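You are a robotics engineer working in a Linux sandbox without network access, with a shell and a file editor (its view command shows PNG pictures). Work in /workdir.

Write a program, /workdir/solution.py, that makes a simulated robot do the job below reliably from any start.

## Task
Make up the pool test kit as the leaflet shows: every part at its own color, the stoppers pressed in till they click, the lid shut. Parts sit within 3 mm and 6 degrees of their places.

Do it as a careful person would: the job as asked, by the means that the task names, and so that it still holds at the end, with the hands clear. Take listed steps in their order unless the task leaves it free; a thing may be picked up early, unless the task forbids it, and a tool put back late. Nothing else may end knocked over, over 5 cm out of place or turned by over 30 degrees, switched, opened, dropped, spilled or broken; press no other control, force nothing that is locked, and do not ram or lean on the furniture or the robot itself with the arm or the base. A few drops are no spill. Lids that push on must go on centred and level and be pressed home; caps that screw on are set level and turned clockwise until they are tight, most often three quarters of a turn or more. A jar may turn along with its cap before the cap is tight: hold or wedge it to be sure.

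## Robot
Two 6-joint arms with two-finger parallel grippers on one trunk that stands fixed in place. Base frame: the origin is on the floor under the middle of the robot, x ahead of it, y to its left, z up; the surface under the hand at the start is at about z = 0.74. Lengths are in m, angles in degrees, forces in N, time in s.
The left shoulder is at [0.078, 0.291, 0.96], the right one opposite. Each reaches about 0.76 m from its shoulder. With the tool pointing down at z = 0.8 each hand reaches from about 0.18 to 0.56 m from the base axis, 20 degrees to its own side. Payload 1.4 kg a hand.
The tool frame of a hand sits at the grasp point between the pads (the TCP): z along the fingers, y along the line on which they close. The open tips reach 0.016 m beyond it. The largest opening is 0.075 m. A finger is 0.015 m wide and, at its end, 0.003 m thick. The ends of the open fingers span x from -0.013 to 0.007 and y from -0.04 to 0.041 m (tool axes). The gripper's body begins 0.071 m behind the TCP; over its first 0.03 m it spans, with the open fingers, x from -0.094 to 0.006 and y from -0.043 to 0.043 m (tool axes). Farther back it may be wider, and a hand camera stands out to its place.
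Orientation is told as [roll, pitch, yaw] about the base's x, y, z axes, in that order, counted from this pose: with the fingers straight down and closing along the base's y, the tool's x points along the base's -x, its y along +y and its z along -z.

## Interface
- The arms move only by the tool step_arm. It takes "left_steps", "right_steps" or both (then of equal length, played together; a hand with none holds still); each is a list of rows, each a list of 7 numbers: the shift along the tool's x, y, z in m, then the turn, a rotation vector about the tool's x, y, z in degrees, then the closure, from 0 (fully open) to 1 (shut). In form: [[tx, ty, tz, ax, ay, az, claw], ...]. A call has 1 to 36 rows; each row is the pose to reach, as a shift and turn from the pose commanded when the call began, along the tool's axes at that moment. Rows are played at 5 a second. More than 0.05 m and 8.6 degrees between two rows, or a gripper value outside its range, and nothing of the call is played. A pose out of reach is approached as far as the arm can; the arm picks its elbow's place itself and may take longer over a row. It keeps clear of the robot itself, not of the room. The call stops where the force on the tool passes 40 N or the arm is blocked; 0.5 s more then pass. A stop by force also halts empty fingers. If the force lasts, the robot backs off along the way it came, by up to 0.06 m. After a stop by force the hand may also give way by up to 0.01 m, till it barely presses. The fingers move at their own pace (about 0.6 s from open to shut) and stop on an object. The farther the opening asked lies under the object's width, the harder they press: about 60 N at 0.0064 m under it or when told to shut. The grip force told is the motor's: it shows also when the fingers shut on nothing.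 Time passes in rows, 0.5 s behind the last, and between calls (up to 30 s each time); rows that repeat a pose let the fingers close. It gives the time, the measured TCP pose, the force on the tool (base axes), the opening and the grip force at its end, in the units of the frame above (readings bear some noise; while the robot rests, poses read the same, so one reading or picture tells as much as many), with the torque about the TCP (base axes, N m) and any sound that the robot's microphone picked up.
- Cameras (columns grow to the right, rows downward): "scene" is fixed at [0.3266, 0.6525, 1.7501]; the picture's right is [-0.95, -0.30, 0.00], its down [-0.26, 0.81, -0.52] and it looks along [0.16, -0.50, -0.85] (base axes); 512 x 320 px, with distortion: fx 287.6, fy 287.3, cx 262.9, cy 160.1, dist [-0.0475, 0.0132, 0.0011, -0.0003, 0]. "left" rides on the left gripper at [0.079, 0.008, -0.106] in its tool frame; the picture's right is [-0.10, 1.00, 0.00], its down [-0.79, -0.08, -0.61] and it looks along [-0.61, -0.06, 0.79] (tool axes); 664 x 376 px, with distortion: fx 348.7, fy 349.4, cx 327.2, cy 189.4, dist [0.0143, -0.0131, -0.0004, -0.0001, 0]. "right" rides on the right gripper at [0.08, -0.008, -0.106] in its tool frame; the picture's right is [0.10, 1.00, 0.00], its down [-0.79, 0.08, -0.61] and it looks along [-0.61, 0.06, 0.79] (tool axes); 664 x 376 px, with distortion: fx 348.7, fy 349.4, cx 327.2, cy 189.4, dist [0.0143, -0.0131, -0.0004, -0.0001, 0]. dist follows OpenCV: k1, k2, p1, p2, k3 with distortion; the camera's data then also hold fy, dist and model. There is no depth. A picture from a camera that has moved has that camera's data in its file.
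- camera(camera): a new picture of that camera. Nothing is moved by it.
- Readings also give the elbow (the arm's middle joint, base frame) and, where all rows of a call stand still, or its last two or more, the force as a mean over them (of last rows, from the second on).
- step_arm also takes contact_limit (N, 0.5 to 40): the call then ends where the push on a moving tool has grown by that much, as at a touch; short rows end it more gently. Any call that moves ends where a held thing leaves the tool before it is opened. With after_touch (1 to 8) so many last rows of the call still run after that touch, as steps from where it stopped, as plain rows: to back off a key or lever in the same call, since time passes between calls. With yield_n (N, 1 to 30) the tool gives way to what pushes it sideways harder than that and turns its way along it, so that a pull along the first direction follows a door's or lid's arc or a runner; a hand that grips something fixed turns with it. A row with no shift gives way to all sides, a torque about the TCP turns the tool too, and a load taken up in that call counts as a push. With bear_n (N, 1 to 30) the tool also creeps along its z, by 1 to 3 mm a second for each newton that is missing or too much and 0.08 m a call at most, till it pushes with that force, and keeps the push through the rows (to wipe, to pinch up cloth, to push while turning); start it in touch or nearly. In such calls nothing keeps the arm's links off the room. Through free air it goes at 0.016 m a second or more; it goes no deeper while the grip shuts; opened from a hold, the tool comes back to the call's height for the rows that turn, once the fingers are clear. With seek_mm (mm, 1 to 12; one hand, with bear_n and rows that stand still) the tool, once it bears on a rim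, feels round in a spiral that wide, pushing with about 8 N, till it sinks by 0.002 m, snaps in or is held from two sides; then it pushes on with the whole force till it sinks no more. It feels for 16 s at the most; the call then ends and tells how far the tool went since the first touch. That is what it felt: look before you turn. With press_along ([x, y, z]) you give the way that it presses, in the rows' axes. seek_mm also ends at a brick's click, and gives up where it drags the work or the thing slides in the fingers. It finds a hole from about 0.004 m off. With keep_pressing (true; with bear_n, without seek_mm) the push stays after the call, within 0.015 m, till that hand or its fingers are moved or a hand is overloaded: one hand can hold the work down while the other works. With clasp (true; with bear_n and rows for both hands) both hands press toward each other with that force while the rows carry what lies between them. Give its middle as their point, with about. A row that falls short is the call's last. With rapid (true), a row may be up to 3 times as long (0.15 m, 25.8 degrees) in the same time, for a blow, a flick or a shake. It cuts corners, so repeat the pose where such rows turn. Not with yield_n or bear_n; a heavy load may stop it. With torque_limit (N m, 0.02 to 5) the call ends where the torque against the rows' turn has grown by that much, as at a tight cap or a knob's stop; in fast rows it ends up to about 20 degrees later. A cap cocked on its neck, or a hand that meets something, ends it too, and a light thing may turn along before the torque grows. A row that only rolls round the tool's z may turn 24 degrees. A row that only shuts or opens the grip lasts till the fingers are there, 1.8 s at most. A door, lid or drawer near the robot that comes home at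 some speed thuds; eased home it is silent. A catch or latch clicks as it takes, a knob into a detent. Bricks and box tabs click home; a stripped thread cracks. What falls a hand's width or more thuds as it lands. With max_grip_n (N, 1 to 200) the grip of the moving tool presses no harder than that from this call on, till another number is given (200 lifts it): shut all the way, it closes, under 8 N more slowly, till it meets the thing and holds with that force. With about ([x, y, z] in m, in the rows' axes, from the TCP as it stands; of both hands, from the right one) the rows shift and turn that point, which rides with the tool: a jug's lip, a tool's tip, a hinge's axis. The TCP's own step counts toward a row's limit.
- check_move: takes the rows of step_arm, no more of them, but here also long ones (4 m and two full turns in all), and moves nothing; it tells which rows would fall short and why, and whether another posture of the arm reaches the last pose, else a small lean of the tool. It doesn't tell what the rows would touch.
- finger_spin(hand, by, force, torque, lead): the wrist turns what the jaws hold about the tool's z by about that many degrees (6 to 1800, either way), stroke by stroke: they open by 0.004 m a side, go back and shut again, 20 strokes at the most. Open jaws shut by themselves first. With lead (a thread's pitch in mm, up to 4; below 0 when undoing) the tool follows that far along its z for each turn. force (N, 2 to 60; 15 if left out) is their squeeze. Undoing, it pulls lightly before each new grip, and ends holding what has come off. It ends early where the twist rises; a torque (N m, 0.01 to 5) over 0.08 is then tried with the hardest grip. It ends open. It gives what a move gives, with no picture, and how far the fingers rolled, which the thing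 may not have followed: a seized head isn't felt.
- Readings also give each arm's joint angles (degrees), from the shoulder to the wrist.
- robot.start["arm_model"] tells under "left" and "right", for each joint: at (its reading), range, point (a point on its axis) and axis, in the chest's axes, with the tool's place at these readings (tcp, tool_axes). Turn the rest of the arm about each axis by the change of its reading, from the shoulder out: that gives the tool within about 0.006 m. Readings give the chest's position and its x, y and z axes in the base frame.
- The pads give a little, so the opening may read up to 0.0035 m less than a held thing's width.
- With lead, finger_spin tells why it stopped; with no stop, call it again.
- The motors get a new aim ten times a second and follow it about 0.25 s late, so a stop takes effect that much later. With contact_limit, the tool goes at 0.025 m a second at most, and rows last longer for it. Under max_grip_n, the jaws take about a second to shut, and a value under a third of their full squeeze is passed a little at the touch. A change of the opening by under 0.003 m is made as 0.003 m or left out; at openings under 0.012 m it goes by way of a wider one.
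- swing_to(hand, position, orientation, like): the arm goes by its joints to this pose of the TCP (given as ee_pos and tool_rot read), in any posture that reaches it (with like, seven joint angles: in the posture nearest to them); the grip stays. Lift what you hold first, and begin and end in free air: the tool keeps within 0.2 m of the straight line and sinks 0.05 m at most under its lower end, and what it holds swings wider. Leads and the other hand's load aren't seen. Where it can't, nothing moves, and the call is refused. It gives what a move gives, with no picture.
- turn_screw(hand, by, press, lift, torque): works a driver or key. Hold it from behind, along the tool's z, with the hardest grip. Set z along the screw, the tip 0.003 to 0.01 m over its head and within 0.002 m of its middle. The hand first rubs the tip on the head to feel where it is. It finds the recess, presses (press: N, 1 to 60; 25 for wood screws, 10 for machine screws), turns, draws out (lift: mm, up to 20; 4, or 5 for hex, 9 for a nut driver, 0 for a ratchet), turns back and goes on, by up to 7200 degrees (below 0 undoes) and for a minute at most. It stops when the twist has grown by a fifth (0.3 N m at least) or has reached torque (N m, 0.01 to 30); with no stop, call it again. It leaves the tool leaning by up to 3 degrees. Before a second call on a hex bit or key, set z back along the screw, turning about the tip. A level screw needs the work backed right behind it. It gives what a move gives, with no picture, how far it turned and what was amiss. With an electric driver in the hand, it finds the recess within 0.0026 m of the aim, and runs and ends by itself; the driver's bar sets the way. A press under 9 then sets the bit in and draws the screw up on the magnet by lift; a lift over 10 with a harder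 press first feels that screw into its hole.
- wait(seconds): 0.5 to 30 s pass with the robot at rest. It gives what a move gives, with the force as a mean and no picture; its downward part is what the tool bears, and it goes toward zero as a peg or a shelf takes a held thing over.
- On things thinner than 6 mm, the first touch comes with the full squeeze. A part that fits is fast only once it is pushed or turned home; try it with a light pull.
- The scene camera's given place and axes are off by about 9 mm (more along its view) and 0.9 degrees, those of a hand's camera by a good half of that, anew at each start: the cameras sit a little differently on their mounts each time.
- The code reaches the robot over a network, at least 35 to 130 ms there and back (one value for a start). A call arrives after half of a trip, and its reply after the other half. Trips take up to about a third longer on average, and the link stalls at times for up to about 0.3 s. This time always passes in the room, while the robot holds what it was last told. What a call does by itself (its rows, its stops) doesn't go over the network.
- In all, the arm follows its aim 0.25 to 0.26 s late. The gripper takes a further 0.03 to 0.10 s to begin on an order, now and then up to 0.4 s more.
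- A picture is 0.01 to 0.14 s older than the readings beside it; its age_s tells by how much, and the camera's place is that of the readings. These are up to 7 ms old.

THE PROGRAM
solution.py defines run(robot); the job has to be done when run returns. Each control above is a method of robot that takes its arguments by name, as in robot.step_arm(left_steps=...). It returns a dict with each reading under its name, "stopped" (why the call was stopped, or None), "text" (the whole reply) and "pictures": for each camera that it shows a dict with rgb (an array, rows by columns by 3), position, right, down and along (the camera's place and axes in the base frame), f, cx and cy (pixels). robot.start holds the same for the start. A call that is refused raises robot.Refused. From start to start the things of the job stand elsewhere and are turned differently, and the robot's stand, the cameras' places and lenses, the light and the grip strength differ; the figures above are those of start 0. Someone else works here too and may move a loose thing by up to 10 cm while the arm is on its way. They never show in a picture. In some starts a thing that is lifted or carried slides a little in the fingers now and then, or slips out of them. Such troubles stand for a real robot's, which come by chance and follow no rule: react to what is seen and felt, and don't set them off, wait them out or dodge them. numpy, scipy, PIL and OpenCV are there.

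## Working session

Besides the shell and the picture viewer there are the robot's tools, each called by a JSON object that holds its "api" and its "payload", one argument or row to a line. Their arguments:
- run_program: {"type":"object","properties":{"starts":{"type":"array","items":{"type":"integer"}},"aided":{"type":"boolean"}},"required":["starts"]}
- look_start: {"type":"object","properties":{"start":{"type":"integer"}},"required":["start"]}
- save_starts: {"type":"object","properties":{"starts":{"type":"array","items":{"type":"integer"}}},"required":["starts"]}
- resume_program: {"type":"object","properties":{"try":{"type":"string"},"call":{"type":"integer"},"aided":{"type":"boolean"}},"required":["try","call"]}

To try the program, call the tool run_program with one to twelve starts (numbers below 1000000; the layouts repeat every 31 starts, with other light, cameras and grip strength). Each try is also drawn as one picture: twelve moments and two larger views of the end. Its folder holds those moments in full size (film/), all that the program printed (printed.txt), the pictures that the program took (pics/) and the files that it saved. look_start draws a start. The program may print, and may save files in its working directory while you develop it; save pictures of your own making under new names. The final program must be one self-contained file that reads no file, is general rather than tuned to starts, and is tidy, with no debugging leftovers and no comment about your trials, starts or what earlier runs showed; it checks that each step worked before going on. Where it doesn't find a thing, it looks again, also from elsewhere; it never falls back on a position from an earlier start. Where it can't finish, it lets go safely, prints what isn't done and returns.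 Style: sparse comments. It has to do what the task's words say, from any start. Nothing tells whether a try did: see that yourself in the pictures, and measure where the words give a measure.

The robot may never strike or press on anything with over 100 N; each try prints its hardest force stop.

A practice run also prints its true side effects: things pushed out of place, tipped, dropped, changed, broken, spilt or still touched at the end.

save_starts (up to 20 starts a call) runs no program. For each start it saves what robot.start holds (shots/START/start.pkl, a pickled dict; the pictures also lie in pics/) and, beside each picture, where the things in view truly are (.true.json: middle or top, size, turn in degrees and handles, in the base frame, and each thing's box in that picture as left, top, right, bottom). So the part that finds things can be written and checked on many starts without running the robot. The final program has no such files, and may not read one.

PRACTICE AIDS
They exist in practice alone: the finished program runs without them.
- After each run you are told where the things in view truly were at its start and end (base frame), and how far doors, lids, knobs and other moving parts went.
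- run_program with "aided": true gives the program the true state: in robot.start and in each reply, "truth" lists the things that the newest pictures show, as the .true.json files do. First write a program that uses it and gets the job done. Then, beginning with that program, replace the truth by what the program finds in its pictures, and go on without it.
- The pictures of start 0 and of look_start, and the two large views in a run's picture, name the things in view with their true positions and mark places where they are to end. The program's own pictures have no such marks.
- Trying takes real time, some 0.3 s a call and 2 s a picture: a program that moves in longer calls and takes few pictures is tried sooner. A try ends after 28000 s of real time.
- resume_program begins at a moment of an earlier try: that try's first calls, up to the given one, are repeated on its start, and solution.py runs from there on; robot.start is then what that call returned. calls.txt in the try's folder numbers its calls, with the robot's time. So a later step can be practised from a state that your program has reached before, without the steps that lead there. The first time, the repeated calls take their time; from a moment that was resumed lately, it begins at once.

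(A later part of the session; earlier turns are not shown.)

```bash
cd /workdir && cat src/h_plan.py src/j_sight.py src/l_run.py
```

```text
# ---------------------------------------------------------------- choosing grips

PAD = np.array([-0.002, 0.0, 0.008])
TILTS, ODD_TILTS = np.arange(-50, 71, 5), np.r_[-180:-50:10, 80:180:10]
CARRY = THINGS_TOP + 0.005


class Grip:
    """A way to hold a part: the tool's pose in the part's frame."""

    def __init__(self, tool, width, cost=0.0):
        self.tool, self.width, self.cost = tool, width, cost


def grips_for(part, holds, fallen=False):
    """All grips at these holds. A fallen part is also taken from any side, and with the very tips."""
    grips = []
    for (yaw, point, width, cost), tilt in itertools.product(holds, np.r_[TILTS, ODD_TILTS] if fallen else TILTS):
        tool = pose(tool_axes(rad(yaw), rad(tilt)), point) @ shift(*-PAD)
        spheres, cost = hand_spheres(width + 0.012), cost + min(max(0, 15 - tilt) / 15 + max(0, tilt - 30) / 20, 4.5)
        if clearance(apply(tool, spheres[:, :3]), spheres[:, 3], part.solids(np.eye(4))) < 0.002 * (width > 0) - 0.001:
            continue
        if -55 < tilt < 75 or part.round or abs(yaw) == 90:
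            grips.append(Grip(tool, width, cost))
        down = np.sign(tilt) * np.array([np.cos(rad(yaw)), np.sin(rad(yaw)), 0])
        beyond = (apply(tool, spheres[:, :3]) @ down + spheres[:, 3]).max() - part.half[1] + 0.0015
        if fallen and 40 <= abs(tilt) <= 140 and (part.round or abs(yaw) == 90) and 0 < beyond < 0.015:
            grips.append(Grip(shift(*-beyond * down) @ tool, width, cost + 1))
    return grips


def laden_ways(tools, bottom, depth):
    """Ways to leave with the part, as costs and world shifts: straight up, or also back or ahead."""
    rise = max(TABLE + CARRY - bottom, depth + 0.025, 0.04)
    free = max(depth + 0.01, 0.35 * rise)
    ways = [(0.0, [(0, 0), (0, 0.25 * rise), (0, 0.6 * rise), (0, rise)]),
            (0.5, [(0, 0), (0, free), (0.015, 0.6 * free + 0.4 * rise), (0.04, rise)])]
    if not depth:
        ways += [(1.5, [(0, 0), (0.03, 0.007), (0.07, 0.012), (0.1, rise)])]
    back = np.cross(UP, tools[:, :3, 1])
    ways += [(cost + 0.3, [(-b, u) for b, u in way]) for cost, way in ways[1:]]
    return [(cost, np.stack([b * back + u * UP for b, u in way], 1)) for cost, way in ways]


def empty_ways(tools):
    """Ways for the open hand to leave, ending where its camera sees the part well."""
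    out, back = -tools[:, :3, 2], np.cross(UP, tools[:, :3, 1])
    spheres = hand_spheres(0.04)
    lowest = (apply(tools, spheres[:, :3])[..., 2] - spheres[:, 3]).min(1) + 0.085 * out[:, 2]
    rise = np.maximum(TABLE + CARRY - lowest, 0)[:, None]
    end = 0.085 * out + rise * (UP + 0.5 * back)
    return [(0.0, np.stack([0 * out, 0.025 * out, 0.055 * out, end], 1)),
            (0.5, np.stack([0 * out, 0 * out + 0.025 * UP, end * (0.3 + 0.6 * UP), end], 1))]


class Reach:
    """An arm's way to a grip: the tool's pose, the fingers' opening, and the shifts that lead away from it."""

    def __init__(self, cost=np.inf, tool=None, opening=0.0, empty=None, laden=None):
        self.cost, self.tool, self.opening, self.empty, self.laden = cost, tool, opening, empty, laden
        self.drop, self.lid_lowered = 0.0, False


def cheapest(arm, tools, ways, gaps, solids, wanted):
    """For each tool pose the cost, the shifts and the opening of its best way out."""
    costs, chosen, openings = np.full(len(tools), np.inf), np.zeros((len(tools), 4, 3)), np.zeros(len(tools))
    for extra, shifts in ways:
        joints = arm.joints_for(pose(position=shifts) @ tools[:, None])
        effort = extra + 0.2 * strain(joints).max(1)
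        for gap, penalty in gaps:
            keep = np.flatnonzero(effort + penalty < costs)
            if len(keep):
                room = room_for(arm, joints[keep], gap, solids).min(1)
                cost = effort[keep] + penalty + np.where(room > 0.0005, 4 * np.maximum(0, 1 - room / wanted) ** 2, np.inf)
                better = keep[cost < costs[keep]]
                costs[keep] = np.minimum(cost, costs[keep])
                chosen[better], openings[better] = shifts[better], gap
    return costs, chosen, openings


def reaches(arm, part, frame, grips, solids, socket=(), depth=0.0, taking=True, skew=(0, 0, 0)):
    """The best Reach for each grip on the part at `frame`, where it is sunk `depth` deep in the `socket` solids.

    With a skew, a turn in the part's axes, the hand comes at an angle and the shutting fingers turn the part.
    """
    spins = np.array([standing(0, 0, a, 0) for a in (np.arange(0, 2 * np.pi, rad(10)) if part.round else [0])])
    owner = np.repeat(np.arange(len(grips)), len(spins))
    in_part = np.array([grip.tool for grip in grips])[owner]
    tools = frame @ np.tile(spins, (len(grips), 1, 1)) @ in_part
    tools[:, :3, :3] = turn(frame[:3, :3] @ rad(skew)) @ tools[:, :3, :3]
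    widths = np.array([grip.width for grip in grips])[owner]
    joints = arm.joints_for(tools)
    costs = 0.6 * strain(joints) + 0.3 * abs(joints[:, 5])
    for failed in arm.shunned:
        apart = tools - failed
        costs += 1.5 * (np.linalg.norm(apart[:, :3, 3], axis=1) < 0.05) * (np.linalg.norm(apart[:, :3, :3], axis=(1, 2)) < 0.6)
    usable = np.flatnonzero(np.isfinite(costs) & (abs(tools[:, 2, 1]) < 0.3) & (tools[:, 2, 2] < -0.2))
    best, body = [Reach() for _ in grips], part.spheres()
    around = [*solids, *socket, table_solid()]
    wanted, askew = 0.012 if taking else 0.006, any(skew)
    for width in set(widths[usable]):
        mine = usable[widths[usable] == width]
        mine = mine[room_for(arm, joints[mine], width + 0.006, around) > 0.0005]
        if not len(mine):
            continue
        gaps = [(width + 0.024, 0), (width + 0.012, 1)] if taking else [(width + 0.01, 0), (width + 0.006, 0.5)]
        if askew:
            gaps = [(0.074, 0), (width + 0.026, 0.3), (width + 0.016, 0.6)]
        coming, empty, openings = cheapest(arm, tools[mine], empty_ways(tools[mine]), gaps,
                                           around + part.solids(frame) * askew, wanted)
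        centres = apply(tools[mine] @ inv(in_part[mine]), body[:, :3])[:, None]
        ways = [(np.where(clearance(centres + shifts[:, int(not askew):, None], body[:, 3], solids).min(1) > 0.001,
                          cost, np.inf), shifts)
                for cost, shifts in laden_ways(tools[mine], (centres[..., 2] - body[:, 3]).min(), depth)]
        going, laden, _ = cheapest(arm, tools[mine], ways, [(width, 0)], around, wanted)
        for k, cost, *rest in zip(mine, costs[mine] + coming + going, openings, empty, laden):
            if cost < best[owner[k]].cost:
                best[owner[k]] = Reach(cost, tools[k], *rest)
    return best


def costs_of(options):
    return np.array([option.cost for option in options])


def better_of(first, second, extra, **marks):
    """Grip by grip the cheaper Reach, where those of `second` cost `extra` more and carry the marks."""
    for reach in second:
        vars(reach).update(marks, cost=reach.cost + extra)
    return [min(pair, key=lambda reach: reach.cost) for pair in zip(first, second)]


def tab_tool(case, angle, tilt):
    """The tool's pose for pinching the lid's tab across its width, so that the tab can swivel in the fingers."""
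    return pose(tool_axes(yaw_of(case), tilt), apply(lid_frame(case, angle), TAB_PINCH)) @ shift(z=-0.01)


def lid_path(arm, case, angles, solids):
    """Tool poses that lead the lid through as many of these angles as the arm can, and their cost."""
    tilts, totals, tools = rad(np.arange(10, 71, 5)), [], []
    for angle in angles:
        tools.append(tab_tool(case, angle, tilts))
        away = [shift(z=z) @ tools[-1] if totals else tools[-1] @ shift(z=-z) for z in (0, 0.03, 0.07)]
        joints = arm.joints_for(np.array(away[:2] if angle > rad(25) and totals else away))
        room = room_for(arm, np.nan_to_num(joints), 0.066, solids + lid_solids(case, angle)[:-1])
        cost = np.where(room > 0.001, strain(joints) + np.maximum(0, 1 - room / 0.012), np.inf).max(0)
        cost = cost + abs(tilts - rad(45))
        if totals:
            before = np.pad(totals[-1], 1, constant_values=np.inf)
            cost = cost + np.min([before[:-2] + 0.3, before[1:-1], before[2:] + 0.3], 0)
        if not np.isfinite(cost.min()):
            break
        totals.append(cost)
    path, near = [], np.ones(len(tilts), bool)
    for total, choices in reversed(list(zip(totals, tools))):
        k = np.where(near, total, np.inf).argmin()
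        path.insert(0, choices[k])
        near = abs(np.arange(len(tilts)) - k) <= 1
    return path, totals[-1].min() / len(totals) if totals else np.inf


# ---------------------------------------------------------------- measuring at close range

# How well a part's pose in the tool is known: across the pads, along them, and along them once it may have slid.
PINNED, FRESH, LOOSE = sigmas((0, 0.7, 0), (0.6, 0, 0.8)), sigmas((1.5, 0, 1.5), (0, 1, 0)), sigmas((3, 0, 3), (0, 5, 0))
PICTURE_ERROR = covariance(sigmas(0.3, 0.15))


def unspun(part, frame, like):
    """A round part's turn about its axis means nothing, so it is kept as it was."""
    return frame @ standing(0, 0, -yaw_of(inv(like) @ frame) * part.round, 0)


class Gauge(Planner):
    """Measures parts on the table, in the fingers and in their seats.

    A hand's own camera hardly sees how a part swings between its fingers, so the other hand may watch from the side.
    """

    def __init__(self, robot):
        super().__init__(robot)
        self.carrier = self.watcher = self.held = self.gripped = None

    def sight(self, picture, part, prior, solids):
        """Fits a part that rests near `prior`."""
        lean = 2.3 if part in self.rack.members or part.sunk else 0.3
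        middle = shift(*apply(prior, part.height / 2 * UP * (lean_of(prior) > 0.5)))
        fit, _ = fit_along(picture, part, prior, spread_at(sigmas((6, 6, 1.5), (lean, lean, 6)), inv(middle) @ prior), solids)
        draw('see', picture, [fit])
        debug(' seen', fit.share, fit.hits, six_of(inv(prior) @ fit.pose) * 1e3)
        return unspun(part, fit.pose, prior), fit

    def fit_slid(self, picture, part, tool, solids, hidden):
        """The best fit among the ways in which the part may have slid in the fingers of `tool`."""
        starts = [shift(*-slid * tool[2, :3]) @ pose(turn([0, swing, 0])) @ self.held
                  for slid in (0, 0.007, 0.014) for swing in rad([0, 12, -12, 25, -25])]
        fits = [fit_part(picture, part, tool @ held, spread_at(PINNED + LOOSE, held), solids, WIDE_AND_NARROW[:1], hidden)
                for held in starts]
        return max(fits, key=lambda fit: fit.hits * fit.share)

    def measure_held(self, picture, part):
        """Corrects the part's pose in the fingers; tells whether it may have slid."""
        held, doubt = self.gripped
        hidden, solids = np.zeros_like(picture.hand), self.socket(part)
        fit, slip = fit_along(picture, part, picture.tool @ held, doubt + spread_at(PINNED, held) + PICTURE_ERROR, solids, hidden)
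        self.gripped = held @ slip, doubt
        debug(' held', fit.share, fit.hits, fit.swell, six_of(inv(picture.tool @ held) @ fit.pose) * 1e3, true_of(part))
        self.held = unspun(part, inv(picture.tool) @ fit.pose, held) if fit.share > 0.25 else held
        draw('held', picture, [fit])
        if self.watcher or part.snug or fit.share > 0.55:
            return False
        other = self.fit_slid(picture, part, picture.tool, solids, hidden)
        return fit.hits < 10 or other.share > 1.3 * fit.share + 0.08

    def sight_case(self, picture, solids):
        """Notes where the rings put the case for this arm as it stands; tells whether they were found."""
        arm = picture.arm
        prior, doubt = arm.case_seen = arm.case_seen or (self.case, covariance(sigmas(4, 0.6)))
        rings = fit_case(picture, prior, doubt + play_covariance(picture, prior), solids, WIDE_AND_NARROW)
        debug(' case', arm.name, rings.share, rings.hits, six_of(inv(self.case) @ rings.pose) * 1e3)
        draw('case', picture, [rings])
        if rings.hits > 15 and rings.share > 0.55:
            arm.case_seen = rings.pose, rings.covariance
            change = six_of(inv(self.case) @ rings.pose)
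            if rings.hits > 60 and (np.linalg.norm(change[:2]) > 0.005 or abs(change[5]) > rad(1.2)):
                self.set_case(rings.pose)
        return rings.share > 0.4 or rings.tried < 40

    def sight_seat(self, picture, part, frame):
        """The part's seat as this picture shows it, while the part is at `frame`."""
        base = picture.arm.case_seen[0]
        if part.host:
            base = base @ part.host.seat
            host = fit_part(picture, part.host, base, sigmas((0.7, 0.7, 0.3), (0.25, 0.25, 0.4)),
                            part.solids(frame) + self.things(part, part.host) + case_solids(self.case))
            debug(' host', host.share, host.hits, six_of(inv(base) @ host.pose) * 1e3)
            draw('host', picture, [host])
            if host.share > 0.4:
                base = unspun(part.host, host.pose, base)
        return base @ part.seat

    def post_watcher(self, arm, part, tools):
        """Brings the other camera to where it sees across the fingers, which will take these poses."""
        other = self.other(arm)
        points = apply(self.seat_of(part), np.outer(part.depth + np.array([0.006, part.height / 2, part.height]), UP))
        swept = [piece for joints in arm.joints_for(np.array(tools)) for piece in arm_solids(arm, joints)]
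        joints, cameras = self.views(other, points[1], 0.15, 0.36, 3000, swept)
        rays = cameras[:, :3, 3] - points[1]
        shown = unhidden(cameras[:, None, :3, 3], points, self.opaque(part)).mean(1)
        merit = abs(unit(rays) @ tools[0][:3, 1]) * shown ** 2 * np.minimum(0.22 / np.linalg.norm(rays, axis=1), 1)
        apart = link_points(other, joints)[:, :, None] - np.array([frame[:3, 3] for frame, _, _ in swept])
        merit *= np.clip(np.linalg.norm(apart, axis=-1).min((1, 2)) / 0.19, 0, 1) ** 2
        for k in np.argsort(0.04 * travel(other.joints, joints) - merit)[:3]:
            try:
                other.claw = 1.0
                self.move(other, joints[k])
            except Trouble:
                continue
            debug(' watcher', merit[k], shown[k], rays[k])
            self.watcher = other
            return

    def watch(self, part, frame):
        """The watcher's picture, without what the other hand hides."""
        picture, arm = self.watcher.look(), self.other(self.watcher)
        picture.paint(picture.hand, hand_pieces(arm.gap), arm.tool(), 4)
        self.sight_case(picture, part.solids(frame) + self.things(part))
        return picture

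    def measure_from_side(self, part):
        arm = self.carrier
        picture = self.watch(part, arm.tool() @ self.held)
        (own_case, own_doubt), (case, doubt) = arm.case_seen, self.watcher.case_seen
        tool = case @ inv(own_case) @ arm.tool()
        self.held = self.gripped[0]
        prior, solids = tool @ self.held, self.opaque(part)
        loose, own_doubt = spread_at(LOOSE, self.held), spread_at(own_doubt, inv(case) @ prior)
        doubt = loose + spread_at(PINNED, self.held) + own_doubt + spread_at(doubt, inv(case) @ prior) + PICTURE_ERROR
        fit, _ = fit_along(picture, part, prior, doubt, solids)
        if fit.share < 0.55:
            fit = max(fit, self.fit_slid(picture, part, tool, solids, None), key=lambda fit: fit.hits * fit.share)
        seen = six_of(inv(prior) @ unspun(part, fit.pose, prior))
        debug(' side', fit.share, fit.hits, fit.swell, seen * 1e3)
        draw('side', picture, [fit])
        if fit.share > 0.45 and fit.hits > 8:
            gain = inv(doubt + inv(fit.information))
            frame = arm.tool() @ self.held
            arm.case_seen = frame @ step(-own_doubt @ gain @ seen) @ inv(frame) @ own_case, arm.case_seen[1]
            self.gripped = self.held @ step(loose @ gain @ seen), loose - loose @ gain @ loose

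    def tab_shows(self, angle):
        """Looks from either side whether the lid stands at this angle."""
        place = lid_frame(self.case, angle) @ Tab.place
        for arm in self.arms:
            joints, cameras = self.views(arm, place[:3, 3], 0.2, 0.4, 2000)
            rays = unit(cameras[:, :3, 3] - place[:3, 3]) @ self.case[:3, :3]
            wanted = unit(np.array([-np.sin(angle), arm.side, 1]))
            for picture in self.tour(arm, list(joints[np.argsort(-rays @ wanted)[:1]])):
                fit = fit_part(picture, Tab('tab'), place, sigmas(4, 1))
                debug(' tab', angle, fit.share, fit.hits, six_of(inv(place) @ fit.pose) * 1e3, true_of(self.parts['stirrer']))
                draw('lid', picture, [fit])
                if fit.share > 0.5 and fit.hits > 15 and np.linalg.norm((fit.pose - place)[:3, 3]) < 0.012:
                    return True
        return False

    def seating(self, arm, part):
        """The part's pose in its seat's frame as the hands see it now, or None if it is not seen there."""
        pictures = [self.watch(part, part.pose)] if self.watcher else []
        pictures.append(arm.look())
        self.sight_case(pictures[-1], self.things())
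        return self.fit_in_seat(part, pictures, [self.sight_seat(picture, part, part.pose) for picture in pictures])

    def inspect(self, part):
        """The same, from views chosen for it."""
        points = apply(self.seat_of(part), np.outer(np.linspace(0.55, 1, 4) * part.height, UP))
        pictures, seats = self.survey(points, sharp=0.19, most=3, screens=self.opaque(part)), []
        for picture in pictures:
            picture.arm.case_seen = None
            self.sight_case(picture, self.things())
            seats.append(self.sight_seat(picture, part, part.pose))
        return self.fit_in_seat(part, pictures, seats)

    def fit_in_seat(self, part, pictures, seats):
        solids = self.opaque(part) + self.socket(part)

        def fit_from(offset):
            doubt, fits = covariance(sigmas((1.2, 1.2, 4), (3, 3, 3) if part.snug else 1)), []
            for picture, seat in zip(pictures, seats):
                fits.append(fit_part(picture, part, seat @ offset, doubt, solids))
                if fits[-1].share > 0.3:
                    offset, doubt = inv(seat) @ fits[-1].pose, fits[-1].covariance + 2 * PICTURE_ERROR
            return (sum(fit.hits for fit in fits) + 3) / (sum(fit.tried for fit in fits) + 5), offset, fits

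        share, offset, fits = fit_from(np.eye(4))
        if share < 0.55:
            lean, rise = (0.4, 0.004) if part.clicks else (0.1, 0.0)
            starts = [shift(z=z) for z in (0.007, 0.014, part.depth)] + [
                step([0, 0, rise, lean * np.cos(a), lean * np.sin(a), 0]) for a in rad(np.arange(0, 360, 60)) if part.snug]
            best = max(map(fit_from, starts), key=lambda result: result[0])
            if best[0] > share + 0.15:
                share, offset, fits = best
        for picture, fit in zip(pictures, fits):
            draw('done' + picture.arm.name, picture, [fit])
        debug(' done', share, [(fit.hits, fit.tried) for fit in fits], six_of(offset) * 1e3, true_of(part))
        return unspun(part, offset, np.eye(4)) if share > 0.3 else None


def run(robot):
    robot = Spy(robot)
    job = Job(robot)
    try:
        job.first_look()
        job.calibrate()
        job.find_parts()
        job.mark_work_area()
        for part in job.parts.values():
            SPY.mark(job)
            if part.name not in SKIP:
                job.install(part)
        SPY.mark(job)
        job.keep_upright(job.parts['stirrer'])
        job.shut_lid()
        print('The kit is made up and its lid is shut.')
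    except (Stuck, Trouble) as problem:
        left = [part.name for part in job.parts.values() if not part.placed]
        print(f'Stopped: {problem}. Not done: {", ".join(left + ["the lid"])}.')
    finally:
        job.withdraw()
        finish(robot, job)
```

```bash
cd /workdir && cat src/f_arm.py src/g_survey.py
```

```text
# ---------------------------------------------------------------- the arms

# The error model's terms and how large they may be: the stand's height and lean and the joints' sag,
# shared by both arms; then for each arm its joints' zeros, its camera's mount and its own mount.
SAG = rad([0.05, 0.07, 0.41, 0.95])
SHARED_SPREAD = np.r_[0.01, rad([1, 1, 0.03, 0.1, 0.15, 0.3])]
ARM_SPREAD = np.r_[[rad(2)] * 6, [0.006] * 3, [rad(0.6)] * 3, [0.001] * 3, [rad(0.1)] * 3]
JOINT_PLAY = rad([0.12, 0.04, 0.04, 0.05, 0.08, 0.08])
# How far each joint stays behind its command: always, and for each N m that gravity puts on it.
FRICTION, LOAD_FRICTION = rad([0.14, 0.07, 0.19, 0.14, 0.2, 0.18]), rad([0, 0.03, 0, 0.075, 0, 0])
STIFFNESS = np.array([80, 80, 80, 15, 15, 15])
CHANCE_MISS = sigmas(3, 0.6)


def in_steps(poses, stride, swing=rad(4)):
    """Short steps along the straight lines through the poses, with a rest at the end."""
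    steps = []
    for start, end in zip(poses, poses[1:]):
        change = six_of(inv(start) @ end)
        count = int(max(np.linalg.norm(change[:3]) / stride, np.linalg.norm(change[3:]) / swing)) + 1
        steps += [start @ step(change * (k + 1) / count) for k in range(count)]
    return steps + steps[-1:]


class Arm:
    def __init__(self, robot, name):
        self.robot, self.name = robot, name
        self.side = 1 if name == 'left' else -1
        self.read(robot.start)
        data = robot.start['pictures'][name]
        axes = Rotation.from_matrix(np.c_[data['right'], data['down'], data['along']]).as_matrix()
        self.given_lens = inv(forward(self.side, self.joints)[0]) @ pose(axes, data['position'])
        self.set_errors(np.zeros(len(SHARED_SPREAD)), np.zeros(len(ARM_SPREAD)))
        self.claw, self.aim = 1 - self.gap / WIDEST, self.reading()
        self.balance = np.ones(3, np.float32)
        self.load, self.weight, self.way_out, self.sounds = np.zeros((0, 4)), 0.0, [], ''
        self.shunned, self.case_seen = [], None

    def set_errors(self, shared, own):
        chest, mount = shift(z=0.96), shift(*shoulder(self.side))
        self.base = chest @ step([0, 0, *shared[:3], 0]) @ inv(chest) @ mount @ step(own[12:]) @ inv(mount)
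        self.sag = np.r_[0, SAG + shared[3:], 0]
        self.zeros = own[:6]
        self.lens = self.given_lens @ step(own[6:12])

    def read(self, reply):
        def value(key):
            return np.array(reply[f'{self.name}_{key}'], float)
        a = value('joint angles')
        told = rad([-self.side * a[0], a[1], a[3] - 90, a[4], self.side * (a[5] - 90), -self.side * a[6]])
        roll, pitch, yaw = rad(value('tool_rot'))
        solved = inverse(self.side, pose(tool_axes(yaw, -pitch, roll), value('ee_pos')))
        self.joints = (told + solved) / 2 if np.all(abs(solved - told) < rad(0.5)) else told
        self.gap, self.grip, self.force = float(value('finger_gap')), float(value('grip_force')), value('contact_force')
        self.reply = reply

    def true_joints(self, joints):
        return joints + self.zeros + self.sag * gravity_torques(self.side, joints)

    def tool(self, joints=None):
        """Where the tool truly is at these readings."""
        return self.base @ forward(self.side, self.true_joints(self.joints if joints is None else joints))[0]

    def joints_for(self, tool):
        joints = inverse(self.side, inv(self.base) @ tool) - self.zeros
        return joints - self.sag * gravity_torques(self.side, joints)

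    def reading(self):
        return forward(self.side, self.joints)[0]

    def hand(self):
        return hand_spheres(round(max(self.gap, (1 - self.claw) * WIDEST), 3))

    def spheres(self):
        return np.r_[self.hand(), self.load]

    def send(self, aims, **options):
        """Commands these poses, which are told as the readings are, one a row."""
        aims = in_steps([self.aim, *aims], 0.048, rad(8.3))[:-1]
        for first in range(0, len(aims), 36):
            rows = [six_of(inv(self.aim) @ aim) for aim in aims[first:first + 36]]
            rows = [[*map(float, row[:3]), *map(float, np.degrees(row[3:])), float(self.claw)] for row in rows]
            try:
                self.read(self.robot.step_arm(**{f'{self.name}_steps': rows}, **options))
            except self.robot.Refused as reason:
                self.aim = self.reading()
                raise Trouble(f'a move was refused: {reason}') from None
            self.sounds += str(self.reply.get('heard') or '')
            self.aim = aims[first + len(rows) - 1]
            short = any('out of reach' in key for key in self.reply)
            if self.reply['stopped'] or short and np.linalg.norm((self.aim - self.reading())[:3, 3]) > 0.006:
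                self.aim = self.reading()
                self.shunned.append(self.tool())
                raise Trouble(f'the {self.name} arm was stopped: {self.reply["stopped"] or "out of reach"}')

    def play(self, path, touching=False, **options):
        """Runs through joint readings, aiming ahead of them by what friction and the load will take."""
        path, leads = np.array(path), [0]
        bands = FRICTION + LOAD_FRICTION * abs(gravity_torques(self.side, path))
        for change, band in zip(np.diff([self.joints, *path], axis=0), bands):
            leads.append(np.clip(leads[-1] + 5 * change, -band, band))
        tools = forward(self.side, path)[0]
        levers = (forward(self.side, path[:, None] + 1e-5 * np.eye(6))[0][..., 2, 3] - tools[:, 2, 3:]) / 1e-5
        self.send(forward(self.side, path + leads[1:] + self.weight * levers / STIFFNESS)[0], **options)
        if len(path) > 3 and not touching:
            self.aim = self.aim @ step(0.25 * np.clip(six_of(inv(tools[-1]) @ self.reading()), -CHANCE_MISS, CHANCE_MISS))

    def between(self, start, end, stride=0.04, swing=rad(7)):
        """Readings from start to end, the last steps shorter."""
        tools = forward(self.side, np.linspace(start, end, 9))[0]
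        steps = [six_of(inv(a) @ b) for a, b in zip(tools, tools[1:])]
        count = 8 * max(max(np.linalg.norm(s[:3]) / stride, np.linalg.norm(s[3:]) / swing) for s in steps)
        if count <= 1:
            return [end]
        weights = np.r_[0.5, np.ones(int(np.ceil(count - 1))), 0.5]
        return list(start + (np.cumsum(weights) / weights.sum())[:, None] * (end - start))

    def follow(self, waypoints, **options):
        path, last = [], self.joints
        for joints in waypoints:
            path += self.between(last, joints) + [joints]
            last = joints
        if path:
            self.play(path, **options)

    def glide(self, tools, stride=0.015, **options):
        """Goes through true tool poses in straight lines."""
        joints = self.joints_for(np.array(in_steps([self.tool(), *tools], stride)))
        if not np.isfinite(joints).all():
            raise Trouble(f'out of the {self.name} arm\'s reach')
        self.play(joints, **options)

    def miss(self, tool, point=np.zeros(3)):
        """How far this point of the tool is from where it should be."""
        return apply(tool, point) - apply(self.tool(), point)

    def settle(self, tool, tolerance, point=np.zeros(3), tries=3):
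        """Corrects for what was left of the last move."""
        extra = np.zeros(3)
        for _ in range(tries):
            if np.linalg.norm(self.miss(tool, point) * [1, 1, 0.5]) > tolerance:
                self.glide([shift(*extra) @ tool])
                extra += 0.6 * self.miss(tool, point)

    def ease(self):
        """Ends a push by aiming at where the tool is."""
        self.send(in_steps([self.aim, self.reading()], 0.015))

    def set_gap(self, gap, **options):
        self.claw = float(np.clip(1 - gap / WIDEST, 0, 1))
        self.send([self.aim] * 2, **options)

    def look(self):
        self.read(self.robot.wait(seconds=0.7))
        return Picture(self.robot.camera(camera=self.name)['pictures'][self.name], self)


def fit_fingers(pictures):
    """The tool's pose as its own camera sees the wide open fingers, and its covariance."""
    gap = max(picture.gap for picture in pictures)
    pictures = [picture for picture in pictures if picture.gap > gap - 0.0005]
    blend = copy.copy(pictures[0])
    blend.rgb = np.percentile([p.rgb for p in pictures], 75, axis=0).astype(np.uint8)
    gap, outline, brighter = np.mean([p.gap for p in pictures]), Outline(), (0.7, 0.7, 0.7)
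    for sign in (1, -1):
        corners = [(FINGER_FRONT + (FINGER_TIP - z) / 100, sign * (gap / 2 + finger_cut(z)[1]), z) for z in (0.015, -0.0113, -0.04)]
        for start, end in zip(corners, corners[1:]):
            outline.line(start, end, (0, sign, 0), brighter, 0.001)
        outline.add([(FINGER_FRONT, sign * (gap / 2 + y), FINGER_TIP) for y in (0.001, 0.0013, 0.0016)], (0, 1, 0), UP, brighter)
    fit = best_fit(Fit(blend, blend.tool @ shift(x, y), ARM_SPREAD[6:12], lambda _: outline.array(), known_step,
                       np.zeros_like(blend.hand), (30, 15, 7, 3, 2, 1.5), 0.2)
                   for x, y in itertools.product((0, 0.005, -0.005), repeat=2))
    debug(' fingers', fit.hits, fit.tried, fit.swell)
    return inv(blend.camera) @ fit.pose, inv(fit.information) + covariance(sigmas(0.3, 0.15))


def calibrate(arms, sightings, case, fingers):
    """Fits the arms' errors and the case's pose to (picture, camera in the case, information) sightings."""
    spread = np.r_[0.1, 0.1, 1, SHARED_SPREAD, ARM_SPREAD, ARM_SPREAD]
    edge = 3 + len(SHARED_SPREAD)

    def use(x):
        for arm, own in zip(arms, x[edge:].reshape(2, -1)):
            arm.set_errors(x[3:edge], own)
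        return standing(case[0, 3] + x[0], case[1, 3] + x[1], yaw_of(case) + x[2])

    whiten = []
    for picture, camera, information in sightings:
        seen = play_covariance(picture, case) + inv(information)
        whiten.append(inv(np.linalg.cholesky(seen)))

    def misses(x):
        frame, rows = use(x), [x / spread]
        for arm in arms:
            mine = [k for k, sighting in enumerate(sightings) if sighting[0].arm is arm]
            if mine:
                cameras = arm.tool(np.array([sightings[k][0].joints for k in mine])) @ arm.lens
                rows += [whiten[k] @ six_of(inv(frame) @ camera @ inv(sightings[k][1]))
                         for k, camera in zip(mine, cameras)]
            tool, doubt = fingers[arm]
            rows.append(np.linalg.solve(np.linalg.cholesky(doubt), six_of(arm.lens @ tool)))
        return np.concatenate(rows)

    result = least_squares(misses, np.zeros(len(spread)), x_scale=spread, loss='soft_l1', f_scale=2.5, max_nfev=25)
    return use(result.x), result


def play_covariance(picture, frame):
    """How the joints' play makes a thing at `frame` seem to move, in the thing's own axes."""
    arm = picture.arm
    tools = arm.tool(picture.joints + np.r_[np.zeros((1, 6)), np.diag(JOINT_PLAY)])
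    moves = np.array([six_of(inv(frame) @ tool @ inv(tools[0]) @ frame) for tool in tools[1:]])
    return moves.T @ moves + np.diag(np.r_[[0.0004] * 3, [rad(0.03)] * 3] ** 2)


# ---------------------------------------------------------------- the bench and how to look at it

SURVEYED = np.array([(x, y, TABLE + 0.035) for x in np.arange(0.18, 0.83, 0.04) for y in np.arange(-0.58, 0.61, 0.04)])


class Bench:
    def __init__(self, robot):
        self.arms = [Arm(robot, name) for name in ('left', 'right')]
        self.case, self.lid, self.free_depth = None, LID_OPEN, 0.24
        self.pictures = []
        self.random = np.random.default_rng(1)

    def other(self, arm):
        return self.arms[arm is self.arms[0]]

    def leaflet_space(self):
        """The back of the table, where the leaflet stands."""
        return solid(self.case, (self.free_depth, -0.08, 0), (0.6, 0.7, 0.32))

    def fixed_solids(self, arm, other_parked=False):
        other = self.other(arm)
        solids = arm_solids(other, home(other) if other_parked else other.joints)
        if self.case is None:
            return solids + [solid(shift(z=TABLE), (0.38, -1, 0), (1, 1, 0.21))]
        return solids + case_solids(self.case) + lid_solids(self.case, self.lid) + [self.leaflet_space()]

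    def move(self, arm, goal):
        """Goes to these readings, over the heads of the things on the table."""
        if not np.isfinite(goal).all():
            raise Trouble(f'out of the {arm.name} arm\'s reach')
        arm.case_seen = None
        arm.follow(route(arm, goal, [[CROSSBAR], self.fixed_solids(arm), [table_solid(THINGS_TOP - 0.015)]], self.random))
        if np.linalg.norm(arm.miss(arm.tool(goal))) > 0.012:
            debug('missed', arm.miss(arm.tool(goal)) * 1e3, np.degrees(goal), extras(arm.reply))

    def park(self, arm):
        if travel(arm.joints, home(arm)) > 0.1:
            self.move(arm, home(arm))

    def look(self, arm):
        self.pictures.append(arm.look())
        return self.pictures[-1]

    def views(self, arm, target, nearest, farthest, count=700, solids=()):
        """Joint readings and camera poses from which `target` shows in the free part of the picture."""
        def between(low, high):
            return self.random.uniform(low, high, count)
        offset = target - shoulder(arm.side)
        axes = tool_axes(np.arctan2(offset[1], offset[0]) + between(-1.6, 1.6), between(-0.6, 0.9), between(-0.3, 0.3))
        sight = unit(np.c_[between(-0.25, 0.25), between(-0.3, -0.12), np.ones(count)]) @ arm.lens[:3, :3].T
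        local = arm.lens[:3, 3] + between(nearest, farthest)[:, None] * sight
        joints = arm.joints_for(pose(axes, target - np.einsum('nij,nj->ni', axes, local)))
        joints = joints[(strain(joints) < 1) & (joint_margin(joints) > rad(5)) & (abs(arm.tool(joints)[:, 1, 3]) < 0.6)]
        solids = [*solids, *self.fixed_solids(arm, not solids), table_solid(THINGS_TOP)]
        joints = joints[room_for(arm, joints, 0.0, solids) > 0.025]
        return joints, arm.tool(joints) @ arm.lens

    def screens(self):
        """The big things that can stand in a camera's way."""
        x, y = CASE_HALF
        return [solid(lid_frame(self.case, self.lid), (-LID_LENGTH, -y, 0), (0, y, LID_DEPTH)), KEEP_OUT[0]]

    def first_look(self):
        for arm in self.arms:
            arm.set_gap(0)
            self.park(arm)
        for x, y in itertools.product((0.42, 0.3, 0.55), (0.1, -0.1, 0.3, -0.3)):
            arm, target = self.arms[y < 0], np.array([x, y, TABLE])
            joints, cameras = self.views(arm, target, 0.35, 0.45)
            if len(joints):
                self.park(self.other(arm))
                self.move(arm, joints[np.argmin(travel(arm.joints, joints))])
                fit = find_case(self.look(arm))
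                if fit:
                    self.case = standing(*fit.pose[:2, 3], yaw_of(fit.pose))
                    return
        raise Stuck('the case was not found')

    def coverage(self, arm, cameras, points, sharp, screens):
        """How well each point (columns) shows from each camera pose (rows) of this arm, its fingers shut."""
        sample_picture = next(p for p in self.pictures if p.arm is arm)
        local = apply(inv(cameras), points)
        shown = sample_picture.shows(sample_picture.project(local, np.eye(4)))
        shown &= unhidden(cameras[:, None, :3, 3], points, screens or self.screens())
        return shown * np.minimum(sharp / np.linalg.norm(local, axis=-1), 1) ** 2

    def survey(self, points, pictures=(), sharp=0.42, most=12, screens=None):
        """Takes pictures until every point has been seen well from two directions."""
        def directions(cameras):
            return unit(cameras[:, None, :3, 3] - points).astype(np.float32)

        options = []
        for arm in self.arms:
            targets = points[self.random.permutation(len(points))[:12]]
            found = [self.views(arm, target, 0.6 * sharp, 0.5, 1800 // len(targets)) for target in targets]
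            joints, cameras = (np.concatenate(column)[::2] for column in zip(*found))
            if len(joints):
                options.append([arm, joints, self.coverage(arm, cameras, points, sharp, screens), directions(cameras)])
        need, plan = np.full(len(points), 2.0), []

        def note(quality, direction):
            need[:] = np.maximum(need - quality, 0)
            for option in options:
                novelty = np.minimum(np.linalg.norm(option[3] - direction, axis=-1) / 0.4, 1)
                option[2] = option[2] * (1 - quality * (1 - novelty))

        for picture in pictures:
            camera = picture.camera[None]
            note(0.5 * self.coverage(picture.arm, camera, points, sharp, screens)[0], directions(camera)[0])
        while options and len(plan) < most:
            gains = [(np.minimum(option[2], need) * need).sum(1) for option in options]
            k = np.argmax([gain.max() for gain in gains])
            if gains[k].max() < 0.02 * len(points):
                break
            arm, joints, quality, direction = (options[k][0], *(column[gains[k].argmax()] for column in options[k][1:]))
            plan.append((arm, joints))
            note(quality, direction)
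        debug('survey', len(plan), (need > 0.5).mean(), (need > 1.2).mean())
        return [picture for arm in self.arms for picture in self.tour(arm, [q for a, q in plan if a is arm])]

    def tour(self, arm, views, claw=1.0):
        pictures = []
        if views:
            self.park(self.other(arm))
            arm.claw = claw
        while views:
            with contextlib.suppress(Trouble):
                self.move(arm, views.pop(np.argmin(travel(arm.joints, np.array(views)))))
            pictures.append(self.look(arm))
        return pictures

    def calibrate(self):
        sightings, fingers = [], {}
        wells = apply(self.case, np.array([well_centre(name) for name in ('teal', 'red', 'yellow', 'pink')]))
        for arm in self.arms:
            joints, cameras = self.views(arm, wells.mean(0), 0.22, 0.42, 3000)
            offsets = cameras[:, :3, 3] - wells.mean(0)
            joints = joints[unhidden(cameras[:, None, :3, 3], wells, self.screens()).all(1) & (unit(offsets)[:, 2] > 0.62)]
            chosen = [joints[np.argmin(travel(joints, np.median(joints, 0)))]]
            while len(chosen) < 9:
                chosen.append(joints[np.argmax(np.min([np.linalg.norm(joints - q, axis=1) for q in chosen], 0))])
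            pictures = self.tour(arm, chosen[:1]) + self.tour(arm, chosen[1:], 0.0)
            fingers[arm] = fit_fingers(pictures)
            for picture in pictures:
                fit = find_case(picture)
                if fit:
                    sightings.append((picture, inv(fit.pose) @ picture.camera, fit.information))
            debug(arm.name, len(joints), len(sightings))
        self.case, result = calibrate(self.arms, sightings, self.case, fingers)
        debug('cost', result.cost, len(result.fun))
        for picture in self.pictures:
            picture.locate()
        self.balance_colours()

    def balance_colours(self):
        plate = apply(self.case, np.array([(0.028, y, PLATE) for y in (-0.091, -0.043, 0.003, 0.049, 0.095)]))
        for arm in self.arms:
            seen = [(p, p.project(plate)) for p in self.pictures if p.arm is arm and unit(p.eye - plate[2])[2] > 0.55]
            colours = np.concatenate([sample(p.rgb, pixels)[p.shows(pixels)] for p, pixels in seen])
            arm.balance = (200 / np.median(colours, 0)).astype(np.float32)
```

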